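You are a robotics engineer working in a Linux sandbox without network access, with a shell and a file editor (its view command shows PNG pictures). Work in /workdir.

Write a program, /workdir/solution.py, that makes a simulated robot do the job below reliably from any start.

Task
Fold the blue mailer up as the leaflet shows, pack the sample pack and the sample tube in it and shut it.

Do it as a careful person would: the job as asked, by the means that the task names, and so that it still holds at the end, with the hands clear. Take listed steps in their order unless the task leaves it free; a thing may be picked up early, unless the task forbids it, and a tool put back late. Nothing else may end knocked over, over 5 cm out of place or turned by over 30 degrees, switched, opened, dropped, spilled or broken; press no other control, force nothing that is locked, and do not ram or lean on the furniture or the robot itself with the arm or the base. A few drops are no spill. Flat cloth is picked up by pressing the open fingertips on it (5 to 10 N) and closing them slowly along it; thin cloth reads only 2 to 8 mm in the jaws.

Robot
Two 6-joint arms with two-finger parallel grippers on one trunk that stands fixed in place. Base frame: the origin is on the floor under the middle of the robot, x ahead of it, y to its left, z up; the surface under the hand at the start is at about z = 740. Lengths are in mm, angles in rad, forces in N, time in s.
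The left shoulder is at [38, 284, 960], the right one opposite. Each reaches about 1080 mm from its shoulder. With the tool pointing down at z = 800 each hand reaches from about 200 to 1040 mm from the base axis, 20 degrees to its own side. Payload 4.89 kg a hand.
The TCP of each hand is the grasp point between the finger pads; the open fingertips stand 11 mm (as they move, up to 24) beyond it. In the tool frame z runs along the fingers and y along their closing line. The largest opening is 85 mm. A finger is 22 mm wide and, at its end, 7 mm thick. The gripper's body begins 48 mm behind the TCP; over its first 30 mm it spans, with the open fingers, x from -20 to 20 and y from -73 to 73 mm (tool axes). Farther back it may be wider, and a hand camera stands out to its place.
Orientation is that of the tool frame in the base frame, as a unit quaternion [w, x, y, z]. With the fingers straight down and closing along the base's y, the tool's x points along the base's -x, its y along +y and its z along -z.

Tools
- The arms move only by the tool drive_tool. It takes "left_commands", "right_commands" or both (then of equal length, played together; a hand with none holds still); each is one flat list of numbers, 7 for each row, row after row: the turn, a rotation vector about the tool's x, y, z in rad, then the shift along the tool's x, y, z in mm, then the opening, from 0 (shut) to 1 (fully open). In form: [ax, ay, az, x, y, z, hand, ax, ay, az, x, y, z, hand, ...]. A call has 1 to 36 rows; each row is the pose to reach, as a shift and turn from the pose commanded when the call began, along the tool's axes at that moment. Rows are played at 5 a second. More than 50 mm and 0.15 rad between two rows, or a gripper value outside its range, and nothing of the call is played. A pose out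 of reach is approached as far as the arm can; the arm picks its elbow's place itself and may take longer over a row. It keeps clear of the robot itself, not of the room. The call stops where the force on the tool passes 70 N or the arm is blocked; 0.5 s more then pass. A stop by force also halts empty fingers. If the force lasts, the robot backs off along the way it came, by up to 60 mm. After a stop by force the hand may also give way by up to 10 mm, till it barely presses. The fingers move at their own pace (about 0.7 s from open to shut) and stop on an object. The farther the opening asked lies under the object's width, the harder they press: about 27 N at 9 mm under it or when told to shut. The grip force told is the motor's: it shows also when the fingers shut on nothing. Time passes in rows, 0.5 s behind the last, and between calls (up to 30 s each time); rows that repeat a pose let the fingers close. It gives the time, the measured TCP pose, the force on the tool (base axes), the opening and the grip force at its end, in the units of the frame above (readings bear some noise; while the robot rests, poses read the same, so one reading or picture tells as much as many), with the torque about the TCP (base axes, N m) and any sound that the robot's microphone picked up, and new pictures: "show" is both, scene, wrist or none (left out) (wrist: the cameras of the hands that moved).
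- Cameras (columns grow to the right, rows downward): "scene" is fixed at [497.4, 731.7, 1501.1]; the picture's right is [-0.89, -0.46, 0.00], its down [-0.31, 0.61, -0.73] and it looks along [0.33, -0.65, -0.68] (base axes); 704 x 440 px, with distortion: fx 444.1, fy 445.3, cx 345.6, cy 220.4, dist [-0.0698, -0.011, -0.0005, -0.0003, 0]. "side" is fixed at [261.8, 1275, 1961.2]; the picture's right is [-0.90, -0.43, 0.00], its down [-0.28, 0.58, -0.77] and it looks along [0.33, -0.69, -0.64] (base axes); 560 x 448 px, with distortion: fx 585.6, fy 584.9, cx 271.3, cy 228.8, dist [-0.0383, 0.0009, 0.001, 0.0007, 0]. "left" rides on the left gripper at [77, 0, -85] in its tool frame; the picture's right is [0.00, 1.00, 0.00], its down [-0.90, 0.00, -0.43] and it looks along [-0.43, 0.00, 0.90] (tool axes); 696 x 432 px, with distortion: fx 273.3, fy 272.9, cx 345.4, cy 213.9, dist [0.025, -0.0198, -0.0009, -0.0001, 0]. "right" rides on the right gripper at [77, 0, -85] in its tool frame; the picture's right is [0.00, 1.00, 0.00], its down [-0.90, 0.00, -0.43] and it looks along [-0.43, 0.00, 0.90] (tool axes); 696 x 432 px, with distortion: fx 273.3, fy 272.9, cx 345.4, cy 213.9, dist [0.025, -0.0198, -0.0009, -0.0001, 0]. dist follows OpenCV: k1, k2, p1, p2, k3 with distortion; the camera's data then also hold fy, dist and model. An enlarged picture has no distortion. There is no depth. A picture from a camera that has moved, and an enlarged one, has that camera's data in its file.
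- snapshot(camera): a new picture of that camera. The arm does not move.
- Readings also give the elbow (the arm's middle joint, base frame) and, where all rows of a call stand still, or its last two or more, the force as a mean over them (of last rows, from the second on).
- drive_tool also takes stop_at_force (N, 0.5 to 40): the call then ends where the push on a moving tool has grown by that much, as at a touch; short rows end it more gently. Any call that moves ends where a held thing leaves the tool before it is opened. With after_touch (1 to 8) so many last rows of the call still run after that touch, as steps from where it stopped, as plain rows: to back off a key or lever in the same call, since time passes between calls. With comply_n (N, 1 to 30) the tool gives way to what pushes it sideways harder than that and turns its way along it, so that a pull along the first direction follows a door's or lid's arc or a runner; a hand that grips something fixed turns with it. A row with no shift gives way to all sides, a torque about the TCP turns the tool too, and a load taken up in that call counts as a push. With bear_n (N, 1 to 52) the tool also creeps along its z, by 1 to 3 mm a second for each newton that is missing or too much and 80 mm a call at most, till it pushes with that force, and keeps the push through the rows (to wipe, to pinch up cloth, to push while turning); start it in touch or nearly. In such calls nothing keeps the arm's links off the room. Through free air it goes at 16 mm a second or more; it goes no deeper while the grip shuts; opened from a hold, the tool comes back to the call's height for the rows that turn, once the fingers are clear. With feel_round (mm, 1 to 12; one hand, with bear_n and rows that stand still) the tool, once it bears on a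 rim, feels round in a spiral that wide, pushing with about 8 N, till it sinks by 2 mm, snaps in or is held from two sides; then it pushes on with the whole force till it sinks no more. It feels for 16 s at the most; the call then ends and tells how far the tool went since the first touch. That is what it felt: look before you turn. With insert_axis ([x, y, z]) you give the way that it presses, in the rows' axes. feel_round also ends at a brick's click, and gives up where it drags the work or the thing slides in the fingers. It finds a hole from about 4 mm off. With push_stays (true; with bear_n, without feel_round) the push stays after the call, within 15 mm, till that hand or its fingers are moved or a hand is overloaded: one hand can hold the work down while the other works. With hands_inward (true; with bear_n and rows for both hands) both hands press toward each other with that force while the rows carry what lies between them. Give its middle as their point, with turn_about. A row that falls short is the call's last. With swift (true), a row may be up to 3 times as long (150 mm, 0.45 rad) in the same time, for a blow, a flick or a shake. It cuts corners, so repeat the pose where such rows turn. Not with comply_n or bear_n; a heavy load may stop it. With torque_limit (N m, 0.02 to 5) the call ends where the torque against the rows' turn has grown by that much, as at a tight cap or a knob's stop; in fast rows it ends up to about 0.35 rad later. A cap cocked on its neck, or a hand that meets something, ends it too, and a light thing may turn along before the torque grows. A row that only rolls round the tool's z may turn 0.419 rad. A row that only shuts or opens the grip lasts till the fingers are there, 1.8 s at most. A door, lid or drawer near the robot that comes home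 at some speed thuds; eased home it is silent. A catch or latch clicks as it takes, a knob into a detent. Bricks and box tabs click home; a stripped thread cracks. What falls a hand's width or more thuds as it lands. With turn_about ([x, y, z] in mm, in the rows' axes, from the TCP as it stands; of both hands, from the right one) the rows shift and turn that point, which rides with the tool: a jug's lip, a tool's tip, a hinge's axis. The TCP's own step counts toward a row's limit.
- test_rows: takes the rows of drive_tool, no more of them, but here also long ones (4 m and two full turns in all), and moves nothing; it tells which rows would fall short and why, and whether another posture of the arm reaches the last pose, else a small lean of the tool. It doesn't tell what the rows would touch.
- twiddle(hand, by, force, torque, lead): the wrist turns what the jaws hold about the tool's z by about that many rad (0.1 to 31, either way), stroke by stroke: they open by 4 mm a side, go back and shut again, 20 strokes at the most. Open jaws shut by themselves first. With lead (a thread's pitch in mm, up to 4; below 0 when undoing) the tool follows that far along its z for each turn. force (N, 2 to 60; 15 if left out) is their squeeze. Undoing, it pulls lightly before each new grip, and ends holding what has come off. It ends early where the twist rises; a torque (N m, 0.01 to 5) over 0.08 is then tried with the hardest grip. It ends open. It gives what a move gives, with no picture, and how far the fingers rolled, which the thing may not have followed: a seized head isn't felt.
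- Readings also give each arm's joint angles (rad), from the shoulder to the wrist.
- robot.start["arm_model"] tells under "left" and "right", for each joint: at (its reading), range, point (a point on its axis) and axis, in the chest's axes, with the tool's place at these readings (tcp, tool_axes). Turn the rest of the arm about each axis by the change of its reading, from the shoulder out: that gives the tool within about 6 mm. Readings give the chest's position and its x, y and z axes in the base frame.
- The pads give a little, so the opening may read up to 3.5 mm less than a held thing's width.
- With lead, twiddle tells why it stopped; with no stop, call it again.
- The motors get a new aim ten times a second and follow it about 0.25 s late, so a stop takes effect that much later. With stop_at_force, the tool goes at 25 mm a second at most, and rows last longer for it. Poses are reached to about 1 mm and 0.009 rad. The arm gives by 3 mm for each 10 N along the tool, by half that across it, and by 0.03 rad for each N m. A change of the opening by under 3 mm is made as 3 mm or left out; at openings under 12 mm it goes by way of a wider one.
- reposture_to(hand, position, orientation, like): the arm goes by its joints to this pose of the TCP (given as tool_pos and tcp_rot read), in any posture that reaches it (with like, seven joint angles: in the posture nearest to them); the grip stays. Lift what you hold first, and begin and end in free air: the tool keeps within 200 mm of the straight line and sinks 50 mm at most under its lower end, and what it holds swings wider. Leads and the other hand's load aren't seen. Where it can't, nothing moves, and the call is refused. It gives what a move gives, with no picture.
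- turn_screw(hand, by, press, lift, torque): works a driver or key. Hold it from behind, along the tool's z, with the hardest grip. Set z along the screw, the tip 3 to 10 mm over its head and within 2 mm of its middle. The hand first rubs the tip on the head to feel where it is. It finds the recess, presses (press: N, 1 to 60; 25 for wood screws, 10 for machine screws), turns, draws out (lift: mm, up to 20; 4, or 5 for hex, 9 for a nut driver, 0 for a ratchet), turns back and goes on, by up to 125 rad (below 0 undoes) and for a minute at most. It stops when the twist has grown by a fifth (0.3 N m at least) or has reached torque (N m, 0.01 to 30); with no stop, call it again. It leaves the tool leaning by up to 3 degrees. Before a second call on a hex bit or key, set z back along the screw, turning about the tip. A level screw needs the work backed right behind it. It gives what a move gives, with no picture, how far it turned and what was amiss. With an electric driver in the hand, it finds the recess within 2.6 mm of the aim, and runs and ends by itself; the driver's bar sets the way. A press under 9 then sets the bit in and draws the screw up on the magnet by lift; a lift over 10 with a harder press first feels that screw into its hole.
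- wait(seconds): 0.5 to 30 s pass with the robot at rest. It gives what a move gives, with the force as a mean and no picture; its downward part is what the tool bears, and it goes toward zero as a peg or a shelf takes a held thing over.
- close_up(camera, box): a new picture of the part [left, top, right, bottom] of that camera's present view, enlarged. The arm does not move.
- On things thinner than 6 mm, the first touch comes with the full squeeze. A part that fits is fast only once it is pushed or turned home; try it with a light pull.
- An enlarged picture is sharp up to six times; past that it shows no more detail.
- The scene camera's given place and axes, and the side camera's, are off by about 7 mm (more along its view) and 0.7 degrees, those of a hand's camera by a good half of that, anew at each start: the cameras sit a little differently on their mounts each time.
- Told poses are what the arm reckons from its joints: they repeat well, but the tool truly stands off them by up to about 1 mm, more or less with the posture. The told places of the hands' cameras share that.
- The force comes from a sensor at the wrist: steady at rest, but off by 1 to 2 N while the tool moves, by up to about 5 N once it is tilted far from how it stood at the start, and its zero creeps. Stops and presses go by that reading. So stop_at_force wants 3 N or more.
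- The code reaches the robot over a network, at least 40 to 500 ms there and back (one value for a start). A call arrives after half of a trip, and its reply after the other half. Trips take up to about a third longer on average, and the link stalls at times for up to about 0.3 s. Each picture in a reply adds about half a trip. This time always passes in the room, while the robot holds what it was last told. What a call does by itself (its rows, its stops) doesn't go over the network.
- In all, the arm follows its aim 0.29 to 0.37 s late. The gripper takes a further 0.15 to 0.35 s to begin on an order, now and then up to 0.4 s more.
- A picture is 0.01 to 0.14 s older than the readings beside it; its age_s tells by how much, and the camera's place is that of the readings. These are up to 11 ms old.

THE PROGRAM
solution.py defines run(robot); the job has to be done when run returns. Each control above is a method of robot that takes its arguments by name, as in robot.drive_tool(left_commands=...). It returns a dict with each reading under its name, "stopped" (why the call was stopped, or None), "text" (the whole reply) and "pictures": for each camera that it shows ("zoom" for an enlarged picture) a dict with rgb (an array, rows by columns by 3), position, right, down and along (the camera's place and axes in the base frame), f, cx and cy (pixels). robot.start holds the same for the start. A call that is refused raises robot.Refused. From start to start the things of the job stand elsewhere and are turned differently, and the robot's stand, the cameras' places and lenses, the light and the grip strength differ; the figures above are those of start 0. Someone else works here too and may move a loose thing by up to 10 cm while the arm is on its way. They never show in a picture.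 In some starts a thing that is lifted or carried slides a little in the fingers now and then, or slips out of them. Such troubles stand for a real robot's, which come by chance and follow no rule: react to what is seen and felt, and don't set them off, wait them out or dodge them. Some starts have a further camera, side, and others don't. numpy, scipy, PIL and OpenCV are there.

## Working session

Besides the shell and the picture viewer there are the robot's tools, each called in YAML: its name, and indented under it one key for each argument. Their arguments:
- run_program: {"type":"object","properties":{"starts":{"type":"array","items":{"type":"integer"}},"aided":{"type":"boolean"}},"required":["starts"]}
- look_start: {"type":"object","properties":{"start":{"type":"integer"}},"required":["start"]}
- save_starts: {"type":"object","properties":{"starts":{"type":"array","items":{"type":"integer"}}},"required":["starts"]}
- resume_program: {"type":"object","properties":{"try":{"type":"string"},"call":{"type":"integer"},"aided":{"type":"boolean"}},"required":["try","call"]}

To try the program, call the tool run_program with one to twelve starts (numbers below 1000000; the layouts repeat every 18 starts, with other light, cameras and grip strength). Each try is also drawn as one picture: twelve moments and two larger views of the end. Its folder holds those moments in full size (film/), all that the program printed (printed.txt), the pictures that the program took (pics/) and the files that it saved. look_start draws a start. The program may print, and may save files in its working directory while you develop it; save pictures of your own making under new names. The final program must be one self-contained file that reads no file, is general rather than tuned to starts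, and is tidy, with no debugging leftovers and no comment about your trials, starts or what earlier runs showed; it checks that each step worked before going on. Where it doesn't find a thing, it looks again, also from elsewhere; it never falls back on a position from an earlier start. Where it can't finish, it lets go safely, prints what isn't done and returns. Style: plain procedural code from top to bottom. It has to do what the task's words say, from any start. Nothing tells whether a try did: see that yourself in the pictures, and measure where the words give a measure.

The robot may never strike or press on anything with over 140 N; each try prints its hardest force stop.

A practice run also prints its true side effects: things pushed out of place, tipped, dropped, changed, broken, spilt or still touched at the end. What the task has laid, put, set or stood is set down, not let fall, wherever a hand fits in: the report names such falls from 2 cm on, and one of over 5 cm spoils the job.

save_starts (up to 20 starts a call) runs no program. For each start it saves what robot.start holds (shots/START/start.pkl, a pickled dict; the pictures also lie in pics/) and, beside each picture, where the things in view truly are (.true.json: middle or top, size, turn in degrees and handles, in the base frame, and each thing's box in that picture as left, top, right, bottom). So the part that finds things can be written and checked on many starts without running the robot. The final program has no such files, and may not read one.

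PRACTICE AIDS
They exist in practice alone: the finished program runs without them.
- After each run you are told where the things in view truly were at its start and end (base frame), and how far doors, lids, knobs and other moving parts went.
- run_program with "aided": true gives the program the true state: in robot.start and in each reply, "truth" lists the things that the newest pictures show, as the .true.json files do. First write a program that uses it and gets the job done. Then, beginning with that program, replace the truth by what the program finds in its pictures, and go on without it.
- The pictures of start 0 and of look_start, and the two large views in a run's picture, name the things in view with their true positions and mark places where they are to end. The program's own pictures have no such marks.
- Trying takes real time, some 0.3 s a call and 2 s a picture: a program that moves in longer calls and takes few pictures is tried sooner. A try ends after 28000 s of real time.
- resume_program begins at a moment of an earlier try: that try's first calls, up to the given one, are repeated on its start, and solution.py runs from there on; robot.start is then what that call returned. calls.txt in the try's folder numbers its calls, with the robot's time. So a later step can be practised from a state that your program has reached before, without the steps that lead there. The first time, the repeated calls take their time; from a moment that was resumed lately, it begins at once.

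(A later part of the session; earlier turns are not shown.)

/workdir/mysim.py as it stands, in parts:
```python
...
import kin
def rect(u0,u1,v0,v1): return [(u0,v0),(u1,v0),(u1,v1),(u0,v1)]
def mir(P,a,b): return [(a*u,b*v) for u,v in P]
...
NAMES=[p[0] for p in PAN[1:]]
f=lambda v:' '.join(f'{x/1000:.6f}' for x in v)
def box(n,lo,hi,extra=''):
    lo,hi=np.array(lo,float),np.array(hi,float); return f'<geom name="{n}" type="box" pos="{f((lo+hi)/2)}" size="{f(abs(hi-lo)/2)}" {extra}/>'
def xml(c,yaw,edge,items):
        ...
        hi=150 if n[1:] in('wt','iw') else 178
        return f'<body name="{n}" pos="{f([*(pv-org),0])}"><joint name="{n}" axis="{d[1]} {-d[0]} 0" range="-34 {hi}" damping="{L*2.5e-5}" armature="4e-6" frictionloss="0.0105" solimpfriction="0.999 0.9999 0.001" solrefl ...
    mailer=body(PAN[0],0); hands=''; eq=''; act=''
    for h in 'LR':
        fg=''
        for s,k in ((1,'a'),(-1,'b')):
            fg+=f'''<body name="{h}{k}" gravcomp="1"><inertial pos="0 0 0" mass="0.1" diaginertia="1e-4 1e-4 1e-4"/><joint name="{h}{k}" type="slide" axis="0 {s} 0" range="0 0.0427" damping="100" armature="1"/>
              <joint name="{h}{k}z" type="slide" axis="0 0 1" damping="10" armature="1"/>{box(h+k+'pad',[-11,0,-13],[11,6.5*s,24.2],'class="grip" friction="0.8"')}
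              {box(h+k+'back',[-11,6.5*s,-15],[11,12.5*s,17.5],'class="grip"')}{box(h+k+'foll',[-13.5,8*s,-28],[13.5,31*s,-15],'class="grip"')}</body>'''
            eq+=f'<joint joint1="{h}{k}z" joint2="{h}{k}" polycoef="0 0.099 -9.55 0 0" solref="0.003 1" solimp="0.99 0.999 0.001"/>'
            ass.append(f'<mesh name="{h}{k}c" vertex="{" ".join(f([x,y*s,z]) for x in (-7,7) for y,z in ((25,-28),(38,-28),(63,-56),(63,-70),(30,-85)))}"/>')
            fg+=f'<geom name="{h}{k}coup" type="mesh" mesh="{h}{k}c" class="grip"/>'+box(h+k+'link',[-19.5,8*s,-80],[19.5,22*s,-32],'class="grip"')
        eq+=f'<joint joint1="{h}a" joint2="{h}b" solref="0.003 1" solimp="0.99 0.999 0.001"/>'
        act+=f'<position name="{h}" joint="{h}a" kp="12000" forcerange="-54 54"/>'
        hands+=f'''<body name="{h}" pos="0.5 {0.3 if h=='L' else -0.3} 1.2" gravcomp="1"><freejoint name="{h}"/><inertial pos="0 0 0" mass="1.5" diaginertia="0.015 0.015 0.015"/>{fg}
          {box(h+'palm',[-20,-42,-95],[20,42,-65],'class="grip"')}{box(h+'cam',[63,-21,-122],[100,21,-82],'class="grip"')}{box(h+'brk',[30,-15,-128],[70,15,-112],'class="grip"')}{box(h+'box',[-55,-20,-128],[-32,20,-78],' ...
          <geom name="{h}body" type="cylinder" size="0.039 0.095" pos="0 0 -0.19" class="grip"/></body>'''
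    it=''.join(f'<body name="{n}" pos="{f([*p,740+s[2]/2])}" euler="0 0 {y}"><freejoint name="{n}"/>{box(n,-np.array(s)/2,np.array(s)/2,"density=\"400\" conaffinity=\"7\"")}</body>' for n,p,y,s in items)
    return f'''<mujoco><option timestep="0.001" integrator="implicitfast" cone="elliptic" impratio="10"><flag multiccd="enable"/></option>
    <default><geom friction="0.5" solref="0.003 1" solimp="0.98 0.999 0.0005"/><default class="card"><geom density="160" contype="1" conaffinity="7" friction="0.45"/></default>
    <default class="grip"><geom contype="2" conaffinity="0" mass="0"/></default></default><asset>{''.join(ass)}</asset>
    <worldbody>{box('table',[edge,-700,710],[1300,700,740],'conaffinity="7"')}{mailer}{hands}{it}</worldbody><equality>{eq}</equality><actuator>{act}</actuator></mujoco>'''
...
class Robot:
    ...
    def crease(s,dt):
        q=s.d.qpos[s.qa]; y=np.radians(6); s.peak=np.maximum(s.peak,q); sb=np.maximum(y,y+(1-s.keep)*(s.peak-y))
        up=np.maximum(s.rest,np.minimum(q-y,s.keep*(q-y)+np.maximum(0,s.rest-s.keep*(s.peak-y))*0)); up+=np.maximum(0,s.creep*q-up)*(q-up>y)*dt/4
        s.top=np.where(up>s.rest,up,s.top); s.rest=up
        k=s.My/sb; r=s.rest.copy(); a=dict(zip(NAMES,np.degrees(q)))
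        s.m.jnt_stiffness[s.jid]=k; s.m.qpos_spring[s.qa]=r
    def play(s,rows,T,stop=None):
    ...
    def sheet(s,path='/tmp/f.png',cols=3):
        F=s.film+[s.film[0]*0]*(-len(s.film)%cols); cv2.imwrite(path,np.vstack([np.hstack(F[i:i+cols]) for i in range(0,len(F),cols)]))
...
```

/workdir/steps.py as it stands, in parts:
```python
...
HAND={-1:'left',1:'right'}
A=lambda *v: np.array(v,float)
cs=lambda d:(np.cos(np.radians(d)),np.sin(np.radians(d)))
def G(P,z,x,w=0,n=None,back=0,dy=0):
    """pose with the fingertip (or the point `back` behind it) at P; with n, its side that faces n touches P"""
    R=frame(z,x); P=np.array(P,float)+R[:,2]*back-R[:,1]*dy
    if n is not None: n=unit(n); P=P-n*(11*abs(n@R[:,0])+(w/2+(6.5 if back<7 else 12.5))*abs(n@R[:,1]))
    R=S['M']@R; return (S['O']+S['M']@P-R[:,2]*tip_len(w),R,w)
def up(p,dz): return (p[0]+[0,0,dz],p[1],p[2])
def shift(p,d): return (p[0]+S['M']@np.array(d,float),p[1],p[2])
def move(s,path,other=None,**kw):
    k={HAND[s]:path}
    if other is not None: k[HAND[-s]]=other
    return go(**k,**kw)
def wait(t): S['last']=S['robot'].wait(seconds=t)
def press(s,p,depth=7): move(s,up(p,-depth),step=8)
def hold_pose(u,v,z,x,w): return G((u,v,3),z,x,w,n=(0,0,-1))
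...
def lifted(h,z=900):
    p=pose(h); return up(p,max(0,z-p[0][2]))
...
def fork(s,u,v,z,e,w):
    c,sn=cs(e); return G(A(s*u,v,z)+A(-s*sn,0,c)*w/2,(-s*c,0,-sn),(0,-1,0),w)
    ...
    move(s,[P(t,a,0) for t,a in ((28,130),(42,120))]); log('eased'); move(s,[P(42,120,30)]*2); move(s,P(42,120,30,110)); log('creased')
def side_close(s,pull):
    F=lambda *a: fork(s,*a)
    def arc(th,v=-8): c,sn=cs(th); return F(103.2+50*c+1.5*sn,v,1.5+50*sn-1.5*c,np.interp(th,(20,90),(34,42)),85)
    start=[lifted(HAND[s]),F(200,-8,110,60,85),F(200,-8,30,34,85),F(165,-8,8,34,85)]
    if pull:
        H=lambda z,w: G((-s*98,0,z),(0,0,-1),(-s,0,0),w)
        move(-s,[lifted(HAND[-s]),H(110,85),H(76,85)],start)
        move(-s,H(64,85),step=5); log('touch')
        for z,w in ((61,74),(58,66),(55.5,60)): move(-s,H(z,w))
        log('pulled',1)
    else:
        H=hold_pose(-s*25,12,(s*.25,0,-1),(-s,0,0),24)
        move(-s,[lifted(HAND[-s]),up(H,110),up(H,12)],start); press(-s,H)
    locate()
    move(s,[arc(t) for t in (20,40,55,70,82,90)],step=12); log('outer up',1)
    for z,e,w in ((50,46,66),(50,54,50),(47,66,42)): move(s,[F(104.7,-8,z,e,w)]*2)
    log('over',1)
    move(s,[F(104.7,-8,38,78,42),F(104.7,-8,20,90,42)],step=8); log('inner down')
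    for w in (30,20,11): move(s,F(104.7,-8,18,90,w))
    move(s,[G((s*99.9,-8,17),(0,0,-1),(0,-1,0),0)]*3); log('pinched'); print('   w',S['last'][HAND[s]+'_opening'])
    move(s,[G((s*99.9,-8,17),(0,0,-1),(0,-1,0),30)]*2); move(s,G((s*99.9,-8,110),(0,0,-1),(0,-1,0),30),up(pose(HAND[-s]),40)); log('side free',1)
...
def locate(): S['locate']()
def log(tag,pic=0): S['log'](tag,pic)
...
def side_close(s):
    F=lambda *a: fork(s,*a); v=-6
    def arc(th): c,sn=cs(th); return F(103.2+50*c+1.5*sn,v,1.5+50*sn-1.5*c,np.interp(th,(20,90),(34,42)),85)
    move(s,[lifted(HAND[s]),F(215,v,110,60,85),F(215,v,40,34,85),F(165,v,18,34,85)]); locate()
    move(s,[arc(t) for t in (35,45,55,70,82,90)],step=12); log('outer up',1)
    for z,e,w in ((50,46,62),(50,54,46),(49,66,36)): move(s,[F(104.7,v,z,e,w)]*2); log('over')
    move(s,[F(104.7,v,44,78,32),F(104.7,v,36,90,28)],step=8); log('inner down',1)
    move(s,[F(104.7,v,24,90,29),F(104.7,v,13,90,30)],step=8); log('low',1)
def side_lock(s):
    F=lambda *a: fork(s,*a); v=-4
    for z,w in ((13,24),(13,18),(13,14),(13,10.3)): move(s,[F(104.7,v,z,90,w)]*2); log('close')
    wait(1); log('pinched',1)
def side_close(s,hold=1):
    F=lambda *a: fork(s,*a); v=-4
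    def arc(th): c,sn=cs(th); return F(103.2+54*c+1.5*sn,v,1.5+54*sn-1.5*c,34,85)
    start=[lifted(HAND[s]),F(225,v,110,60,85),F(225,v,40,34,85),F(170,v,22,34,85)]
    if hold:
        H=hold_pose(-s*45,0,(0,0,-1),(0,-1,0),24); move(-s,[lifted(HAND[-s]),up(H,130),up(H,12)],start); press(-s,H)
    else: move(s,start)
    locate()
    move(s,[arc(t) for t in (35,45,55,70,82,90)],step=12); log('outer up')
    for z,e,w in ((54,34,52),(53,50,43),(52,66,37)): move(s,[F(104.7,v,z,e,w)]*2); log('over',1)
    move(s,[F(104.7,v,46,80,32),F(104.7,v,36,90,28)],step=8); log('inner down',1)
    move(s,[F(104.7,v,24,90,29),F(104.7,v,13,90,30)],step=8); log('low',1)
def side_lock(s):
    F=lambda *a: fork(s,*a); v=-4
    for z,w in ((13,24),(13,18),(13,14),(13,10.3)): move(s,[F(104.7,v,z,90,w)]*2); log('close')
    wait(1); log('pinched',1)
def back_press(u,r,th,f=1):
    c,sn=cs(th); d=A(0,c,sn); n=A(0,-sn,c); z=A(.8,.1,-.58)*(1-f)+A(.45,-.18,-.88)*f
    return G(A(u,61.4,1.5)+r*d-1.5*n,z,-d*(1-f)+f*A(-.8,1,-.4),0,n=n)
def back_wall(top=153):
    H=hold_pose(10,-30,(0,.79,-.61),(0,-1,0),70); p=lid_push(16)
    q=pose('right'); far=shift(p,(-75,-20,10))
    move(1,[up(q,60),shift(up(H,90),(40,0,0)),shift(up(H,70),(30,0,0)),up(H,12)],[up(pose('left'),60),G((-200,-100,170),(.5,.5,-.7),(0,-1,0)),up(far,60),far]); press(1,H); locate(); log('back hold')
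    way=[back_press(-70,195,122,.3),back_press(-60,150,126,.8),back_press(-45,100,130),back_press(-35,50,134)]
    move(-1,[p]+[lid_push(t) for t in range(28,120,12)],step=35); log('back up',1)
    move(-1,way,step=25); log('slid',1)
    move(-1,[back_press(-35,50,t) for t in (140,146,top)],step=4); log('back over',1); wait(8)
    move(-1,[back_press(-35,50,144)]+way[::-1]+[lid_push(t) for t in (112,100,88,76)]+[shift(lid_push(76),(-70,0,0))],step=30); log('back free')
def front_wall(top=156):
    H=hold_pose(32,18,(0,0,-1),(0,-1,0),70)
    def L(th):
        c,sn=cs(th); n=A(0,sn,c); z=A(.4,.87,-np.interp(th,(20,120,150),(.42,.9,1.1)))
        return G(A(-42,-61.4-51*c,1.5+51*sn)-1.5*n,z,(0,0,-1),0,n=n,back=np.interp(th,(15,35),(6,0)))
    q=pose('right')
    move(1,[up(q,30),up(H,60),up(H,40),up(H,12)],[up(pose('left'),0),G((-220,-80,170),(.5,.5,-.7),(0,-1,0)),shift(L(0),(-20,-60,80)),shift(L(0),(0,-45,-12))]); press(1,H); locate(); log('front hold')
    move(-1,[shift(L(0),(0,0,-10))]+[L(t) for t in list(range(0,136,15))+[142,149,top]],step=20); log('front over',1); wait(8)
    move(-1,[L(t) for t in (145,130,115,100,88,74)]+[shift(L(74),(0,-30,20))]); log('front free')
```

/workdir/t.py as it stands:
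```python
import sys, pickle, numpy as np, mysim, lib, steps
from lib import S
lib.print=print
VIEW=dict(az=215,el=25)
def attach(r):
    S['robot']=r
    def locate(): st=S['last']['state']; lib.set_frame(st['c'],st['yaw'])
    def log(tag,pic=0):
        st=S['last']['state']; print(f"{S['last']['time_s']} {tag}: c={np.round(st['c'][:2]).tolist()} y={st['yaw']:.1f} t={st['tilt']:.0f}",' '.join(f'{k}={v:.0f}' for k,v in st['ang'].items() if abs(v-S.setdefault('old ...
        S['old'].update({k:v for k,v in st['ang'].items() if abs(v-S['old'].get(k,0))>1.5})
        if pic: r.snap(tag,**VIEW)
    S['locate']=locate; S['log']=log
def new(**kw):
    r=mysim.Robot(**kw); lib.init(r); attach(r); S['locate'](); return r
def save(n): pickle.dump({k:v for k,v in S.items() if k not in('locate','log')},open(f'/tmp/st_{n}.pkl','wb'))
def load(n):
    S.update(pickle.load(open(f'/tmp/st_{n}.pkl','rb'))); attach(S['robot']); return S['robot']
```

```bash
cd /workdir
python - <<'E'
s=open('mysim.py').read()
s=s.replace('conaffinity="7" friction="0.45"','conaffinity="7" friction="0.32"')
s=s.replace("        s.m.jnt_stiffness","""        for n in 'lr':
            if abs(a[n+'ow']-90)<5 and a[n+'ow']+a[n+'wt']+a[n+'iw']>266 and a[n+'wt']>80: s.latched[n]=1
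            if n in s.latched:
                for p in('ow','wt','iw'): i=NAMES.index(n+p); k[i]=1.5; r[i]=np.pi/2
        s.m.jnt_stiffness""")
old=s[s.index("""{box(h+k+'foll'"""):s.index("""</body>'''\n            eq+=""")]
s=s.replace(old,"""<geom name="{h}{k}foll" type="mesh" mesh="{h}{k}f" class="grip"/>""")
s=s.replace("""            ass.append(f'<mesh name="{h}{k}c\"""","""            ass.append(f'<mesh name="{h}{k}f" vertex="{" ".join(f([x,y*s,z]) for x in (-13.5,13.5) for y,z in ((3,-14),(12.5,-14),(30,-22),(32,-27),(30,-33),(3,-26)))}"/>')
            ass.append(f'<mesh name="{h}{k}c\"""")
s=s.replace("((25,-28),(38,-28),(63,-56),(63,-70),(30,-85))","((25,-30),(33,-28),(66,-63),(66,-74),(30,-88))")
s=s.replace("def rect(","def rect(",1)
open('mysim.py','w').write(s)
s=open('steps.py').read()
s=s[:s.rindex("def side_lock(s):")]
s+='''def side_lock(s):
    F=lambda *a: fork(s,*a); v=-4
    for z,w in ((13,24),(13,18),(13,14),(13,10.3)): move(s,[F(104.7,v,z,90,w)]*2); log('close')
    wait(2); log('pinched',1)
    T=lambda u,z,w: G((s*u,v,z),(0,0,-1),(0,-1,0),w)
    move(s,[T(99.6,13,24)]*2); move(s,T(99.6,85,24)); log('open',1); move(s,[T(97,85,0)]*2); move(s,T(97,70,0)); move(s,T(97,56,0),step=4); log('pressed'); move(s,T(97,130,0))
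def nudge_back(s):
    def P(th):
        c,sn=cs(th); d=A(0,c,sn); n=A(0,-sn,c); z=A(-s*.8,np.interp(th,(25,90,135),(.3,0,.15)),-.58)
        return G(A(s*87.5,61.4,1.5)+200*d-1.5*n,z,-d,0,n=n,back=16)
    H=hold_pose(-s*45,-4,(0,0,-1),(0,-1,0),24); far=shift(P(64),(s*90,0,0))
    move(-s,[lifted(HAND[-s]),up(H,130),up(H,12)],[lifted(HAND[s],930),G((s*230,40,220),(-s*.6,.2,-.7),(0,-1,0)),far]); press(-s,H)
    move(s,[P(64),P(76),P(91),P(80),shift(P(80),(s*90,0,0)),G((s*230,20,200),(-s*.6,.2,-.7),(0,-1,0),85)],step=30); log('nudged',1)
def rim(s,v=-8): return G((s*104.7,v,66.2)+A(s*3.7,0,-1.5),(-s*.374,0,-.927),(s,0,0),40)
def rim_hold(s,other=None):
    H=rim(s); move(s,[lifted(HAND[s]),up(shift(H,(s*30,0,0)),70),up(H,8)],other); press(s,H,8)
def wing_push(s,e):
    c,sn=cs(e); d=A(s*c,-sn,0); n=A(-s*sn,-c,0); ca,sa=cs(np.interp(e,(0,70,165),(-8,0,42))); z=A(-s*ca,sa,-np.interp(e,(70,165),(.8,1.0)))
    return G(A(s*92,61.4,130)+42*d-1.5*n,z,(0,0,-1),0,n=n)
def wing(s,top=163):
    st=shift(wing_push(s,0),(0,16,0))
    rim_hold(-s,[lifted(HAND[s]),shift(st,(s*70,-30,50)),shift(st,(s*50,0,30))]); locate()
    move(s,[st]+[wing_push(s,e) for e in list(range(0,top-5,20))+[top]],step=25); log(f'wing {s}',1); wait(3)
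    move(s,[wing_push(s,e) for e in (140,115,90,70)]+[shift(wing_push(s,70),(s*60,0,30))]); log('free')
def tuck_grip(s,lam,tau,w,d=22,u=25):
    dl=A(0,-np.sin(np.radians(lam)),np.cos(np.radians(lam))); dt=A(0,-np.sin(np.radians(lam+tau)),np.cos(np.radians(lam+tau)))
    return G(A(s*u,61.4,64.5)+119.6*dl+d*dt,-dt*.9+A(-s*.42,0,0),(s,0,0),w)
def tuck(s):
    P=lambda *a: tuck_grip(s,*a)
    rim_hold(-s,[lifted(HAND[s],1010),P(0,0,30,80),P(0,0,30,80)]); locate()
    move(s,P(0,0,30)); move(s,[P(0,0,0)]*2); log('tuck gripped')
    move(s,[P(-2,t,0) for t in (20,40,60,80,96)]); log('tuck bent',1)
    move(s,[P(-1,t,0) for t in (75,52)]); move(s,[P(-1,52,30)]*2); move(s,P(-1,52,30,90)); log('tuck free',1)
def lid_fork(s,lam,tau,w,e,d=34,u=-10):
    dl=A(0,-np.sin(np.radians(lam)),np.cos(np.radians(lam))); c,sn=cs(lam+tau); dt=A(0,-sn,c); n=A(0,c,sn)
    B=A(s*u,61.4,64.5)+119.6*dl+d*dt+1.5*n; ce,se=cs(e); z=A(0,se,-ce); y=A(0,ce,se)
    B=B+n*6.5*max(0,y@n)
    return G(B+y*w/2,z,(s,0,0),w)
def shut(s):
    P=lambda *a: lid_fork(s,*a)
    move(s,[up(P(0,45,48,0),50),up(P(0,45,48,0),8)]); log('above')
    for a in ((2,55,48,0),(5,70,48,0),(10,85,48,0),(20,95,48,0),(35,102,46,5),(48,107,43,14),(57,109,42,22),(63,109,42,28),(68,107,43,31)): move(s,P(*a),step=10); log(f'{a}',a[0] in (20,48,63,68))
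    def Q(lam,w):
        c,sn=cs(lam); ce,se=cs(31); y=A(0,ce,se); return G(A(-s*10,61.4,64.5)+88*A(0,-sn,c)+1.5*A(0,c,sn)-y*w/2,(0,se,-ce),(s,0,0),w)
    move(s,[Q(69,50),Q(71,62),Q(76,66),Q(83,66),Q(90,66),Q(93,66)],step=8); log('shut',1); wait(3)
    move(s,up(shift(Q(90,66),(0,-15,0)),100)); log('let go',1)
'''
open('steps.py','w').write(s)
s=open('steps.py').read()
i=s.rindex("def side_close")
s=s[:i]+s[i:].replace("H=hold_pose(-s*45,0,","H=hold_pose(-s*45,-4,")
open('steps.py','w').write(s)
E
cat > a3.py <<'E'
from t import *
from steps import *
r=load('creased'); VIEW.update(az=180,el=10,half=200,at=np.array([0,0,70]))
try:
    locate(); nudge_back(-1); side_close(-1,0); side_lock(-1); side_close(1); side_lock(1); save('box')
finally: r.sheet(cols=4)
E
python a3.py | cut -c1-220
```

```text
199.1 nudged: c=[660.0, 0.0] y=-89.5 t=0 fw=80 bw=81 | Lbback-tf:0.3 Rapad-base:12 Rbpad-base:12
203.7 outer up: c=[660.0, 0.0] y=-89.5 t=0 lfe=91 lbe=90 low=89 | Lapad-low:4 Lbpad-liw:1.1 Rapad-base:10 Rbpad-base:11 lbe-low:0.2 lbe-lwt:1.1 lfe-low:0.2 lfe-lwt:0.9
204.6 over: c=[660.0, 0.0] y=-89.5 t=0  | Lapad-low:3 Rapad-base:10 Rbpad-base:10
205.7 over: c=[660.0, 0.0] y=-89.5 t=0 lfe=96 lbe=96 lwt=64 | Lapad-low:4 Lbpad-liw:1.3 Rapad-base:12 Rbpad-base:11 lbe-lwt:1.2 lfe-lwt:1.1
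206.8 over: c=[660.0, -0.0] y=-89.5 t=0 fw=83 bw=83 lfe=100 lbe=100 low=91 lwt=82 liw=4 | Lapad-low:2 Lbpad-liw:4 Rapad-base:13 Rbpad-base:11 lbe-lwt:3 lfe-lwt:3
208.1 inner down: c=[660.0, -0.0] y=-89.5 t=0 fw=87 bw=87 lfe=90 lbe=90 lwt=105 liw=38 | Lapad-low:7 Lbpad-liw:8 Rapad-base:20 Rbpad-base:12 lbe-liw:7 lbe-low:3 lbe-lwt:8 lfe-liw:7 lfe-low:2 lfe-lwt:8 WARN{'arm-arm77': 2
209.4 low: c=[660.0, -0.0] y=-89.5 t=0 liw=53 | Lapad-low:4 Lbpad-liw:5 Rapad-base:14 Rbpad-base:20 lbe-low:0.2 lbe-lwt:4 lfe-low:0.2 lfe-lwt:4 WARN{'arm-arm77': 7.68}
210.3 close: c=[660.0, -0.0] y=-89.5 t=0 fw=85 bw=85 low=89 lwt=93 liw=68 | Lapad-low:12 Lbpad-liw:12 Rapad-base:10 Rbpad-base:10 base-ltab0:6 base-ltab1:6 lbe-liw:1.2 lbe-low:0.8 lbe-lwt:0.5 lfe-liw:1.1 lfe-low:0.7 lfe-
211.2 close: c=[660.0, -0.0] y=-89.5 t=0 fw=83 bw=83 lwt=78 liw=89 | Lapad-low:19 Lbpad-liw:17 Rapad-base:10 Rbpad-base:10 base-ltab0:10 base-ltab1:10 lbe-liw:1.1 lbe-low:0.9 lfe-liw:1.0 lfe-low:0.7 WARN{'arm-arm77': 13.
212.1 close: c=[660.0, -0.0] y=-89.5 t=0 lwt=70 liw=101 | Lapad-low:15 Lbpad-liw:17 Rapad-base:10 Rbpad-base:10 base-ltab0:12 base-ltab1:12 lbe-liw:1.1 lbe-low:0.8 lfe-liw:1.1 lfe-low:0.7 WARN{'arm-arm77': 15.48}
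213.0 close: c=[660.0, -0.0] y=-89.5 t=0 lwt=65 liw=110 | Lapad-low:14 Lbpad-liw:17 Rapad-base:10 Rbpad-base:10 base-ltab0:14 base-ltab1:14 lbe-liw:3 lbe-low:1.5 lfe-liw:2 lfe-low:1.4 WARN{'arm-arm77': 17.24}
215.0 pinched: c=[660.0, 0.0] y=-89.5 t=0  | Lapad-low:7 Lbpad-liw:11 Rapad-base:10 Rbpad-base:10 base-ltab0:10 base-ltab1:10 lbe-liw:2 lbe-low:1.0 lfe-liw:2 lfe-low:0.9 WARN{'arm-arm77': 17.24}
216.8 open: c=[660.0, 0.0] y=-89.5 t=0  | Rapad-base:10 Rbpad-base:10 base-ltab0:8 base-ltab1:8 lbe-liw:2 lbe-low:1.0 lfe-liw:2 lfe-low:0.9 WARN{'arm-arm77': 17.18}
219.7 pressed: c=[660.0, 0.0] y=-89.5 t=0  | Lapad-lwt:40 Rapad-base:10 Rbpad-base:10 base-ltab0:23 base-ltab1:23 lbe-liw:3 lbe-low:1.4 lfe-liw:3 lfe-low:1.3
227.1 outer up: c=[660.0, 0.0] y=-89.5 t=0 rfe=90 rbe=90 row=89 | Lapad-base:12 Lbpad-base:12 Rapad-base:10 Rapad-riw:1.1 Rbpad-base:10 Rbpad-row:3 base-ltab0:7 base-ltab1:7 lbe-liw:2 lbe-low:1.0 lfe-liw:2 lfe-low:1.0 rb
228.0 over: c=[660.0, 0.0] y=-89.5 t=0  | Lapad-base:10 Lbpad-base:10 Rbpad-row:3 base-ltab0:6 base-ltab1:6 lbe-liw:2 lbe-low:1.0 lfe-liw:2 lfe-low:1.0
229.1 over: c=[660.0, 0.0] y=-89.5 t=0 liw=108 rfe=93 rbe=93 rwt=65 | Lapad-base:10 Lbpad-base:10 Rapad-riw:1.3 Rbpad-row:5 base-ltab0:5 base-ltab1:5 lbe-liw:3 lbe-low:1.1 lfe-liw:2 lfe-low:0.8 rbe-row:1.2 rfe-row:2
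230.2 over: c=[660.0, 0.0] y=-89.5 t=0 rfe=95 rbe=95 row=91 rwt=82 riw=4 | Lapad-base:10 Lbpad-base:11 Rapad-riw:4 Rbpad-row:3 base-ltab0:5 base-ltab1:5 lbe-liw:3 lbe-low:1.3 lfe-liw:3 lfe-low:1.1 rbe-row:1.0 rbe-rwt:5 r
231.5 inner down: c=[660.0, 0.0] y=-89.5 t=0 fw=86 bw=86 rfe=90 rbe=91 rwt=99 riw=45 | Lapad-base:13 Lbpad-base:12 Rapad-riw:7 Rbpad-row:10 base-ltab0:5 base-ltab1:5 lbe-liw:2 lbe-low:1.4 lfe-liw:2 lfe-low:2 rbe-riw:6 rb
232.8 low: c=[660.0, 0.0] y=-89.5 t=0 lwt=67 liw=107 rwt=103 riw=54 | Lapad-base:12 Lbpad-base:14 Rapad-riw:4 Rbpad-row:6 base-ltab0:5 base-ltab1:5 lbe-liw:2 lbe-low:0.5 lfe-liw:2 lfe-low:0.5 rbe-row:0.7 rbe-rwt:3 rfe-ro
233.7 close: c=[660.0, 0.0] y=-89.5 t=0 row=89 rwt=93 riw=68 | Lapad-base:10 Lbpad-base:10 Rapad-riw:12 Rbpad-row:11 base-ltab0:5 base-ltab1:5 base-rtab0:6 base-rtab1:6 lbe-liw:2 lbe-low:0.3 lfe-liw:2 lfe-low:0.3 rbe-riw
234.6 close: c=[660.0, 0.0] y=-89.5 t=0 rwt=78 riw=89 | Lapad-base:10 Lbpad-base:10 Rapad-riw:19 Rbpad-row:14 base-ltab0:4 base-ltab1:4 base-rtab0:11 base-rtab1:11 lbe-liw:2 lbe-low:0.3 lfe-liw:2 lfe-low:0.3 rbe-riw:0.8 
235.5 close: c=[660.0, 0.0] y=-89.5 t=0 rwt=70 riw=102 | Lapad-base:10 Lbpad-base:10 Rapad-riw:16 Rbpad-row:15 base-ltab0:4 base-ltab1:4 base-rtab0:11 base-rtab1:11 lbe-liw:2 lbe-low:0.3 lfe-liw:2 lfe-low:0.3 rbe-riw:0.9
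236.4 close: c=[660.0, 0.0] y=-89.5 t=0 liw=105 rwt=65 riw=110 | Lapad-base:10 Lbpad-base:10 Rapad-riw:16 Rbpad-row:13 base-ltab0:4 base-ltab1:4 base-rtab0:13 base-rtab1:13 lbe-liw:2 lbe-low:0.3 lfe-liw:2 lfe-low:0.3 rbe
238.4 pinched: c=[660.0, 0.0] y=-89.5 t=0 liw=87 | Laback-liw:4 Lapad-base:11 Lbpad-base:11 Rapad-riw:10 Rbpad-row:6 base-ltab0:4 base-ltab1:4 base-rtab0:9 base-rtab1:9 lbe-liw:3 lbe-low:0.3 lfe-liw:3 lfe-low:0.3 rbe-riw
240.2 open: c=[660.0, 0.0] y=-89.5 t=0  | Laback-liw:2 Lapad-base:11 Lbpad-base:11 base-rtab0:7 base-rtab1:7 lbe-liw:1.4 lbe-low:0.2 lfe-liw:1.3 lfe-low:0.2 rbe-riw:2 rbe-row:0.3 rfe-riw:2 rfe-row:0.3 WARN{'arm-arm77': 1
243.1 pressed: c=[660.0, 0.0] y=-89.5 t=0 lwt=69 liw=85 | Laback-liw:2 Lapad-base:11 Lbpad-base:11 Rbpad-rwt:40 base-rtab0:23 base-rtab1:23 lbe-liw:1.3 lbe-low:0.2 lfe-liw:1.3 lfe-low:0.2 rbe-riw:3 rbe-row:0.5 rfe-riw:3 
```

```bash
cd /workdir && ls
```

```text
__pycache__
a0.py
a1.py
a2.py
a3.py
cmd.pkl
kin.py
lib.py
mysim.py
pics
real.py
runs
shots
solution.py
start0
steps.py
t.py
tmp1.py
vis.py
```

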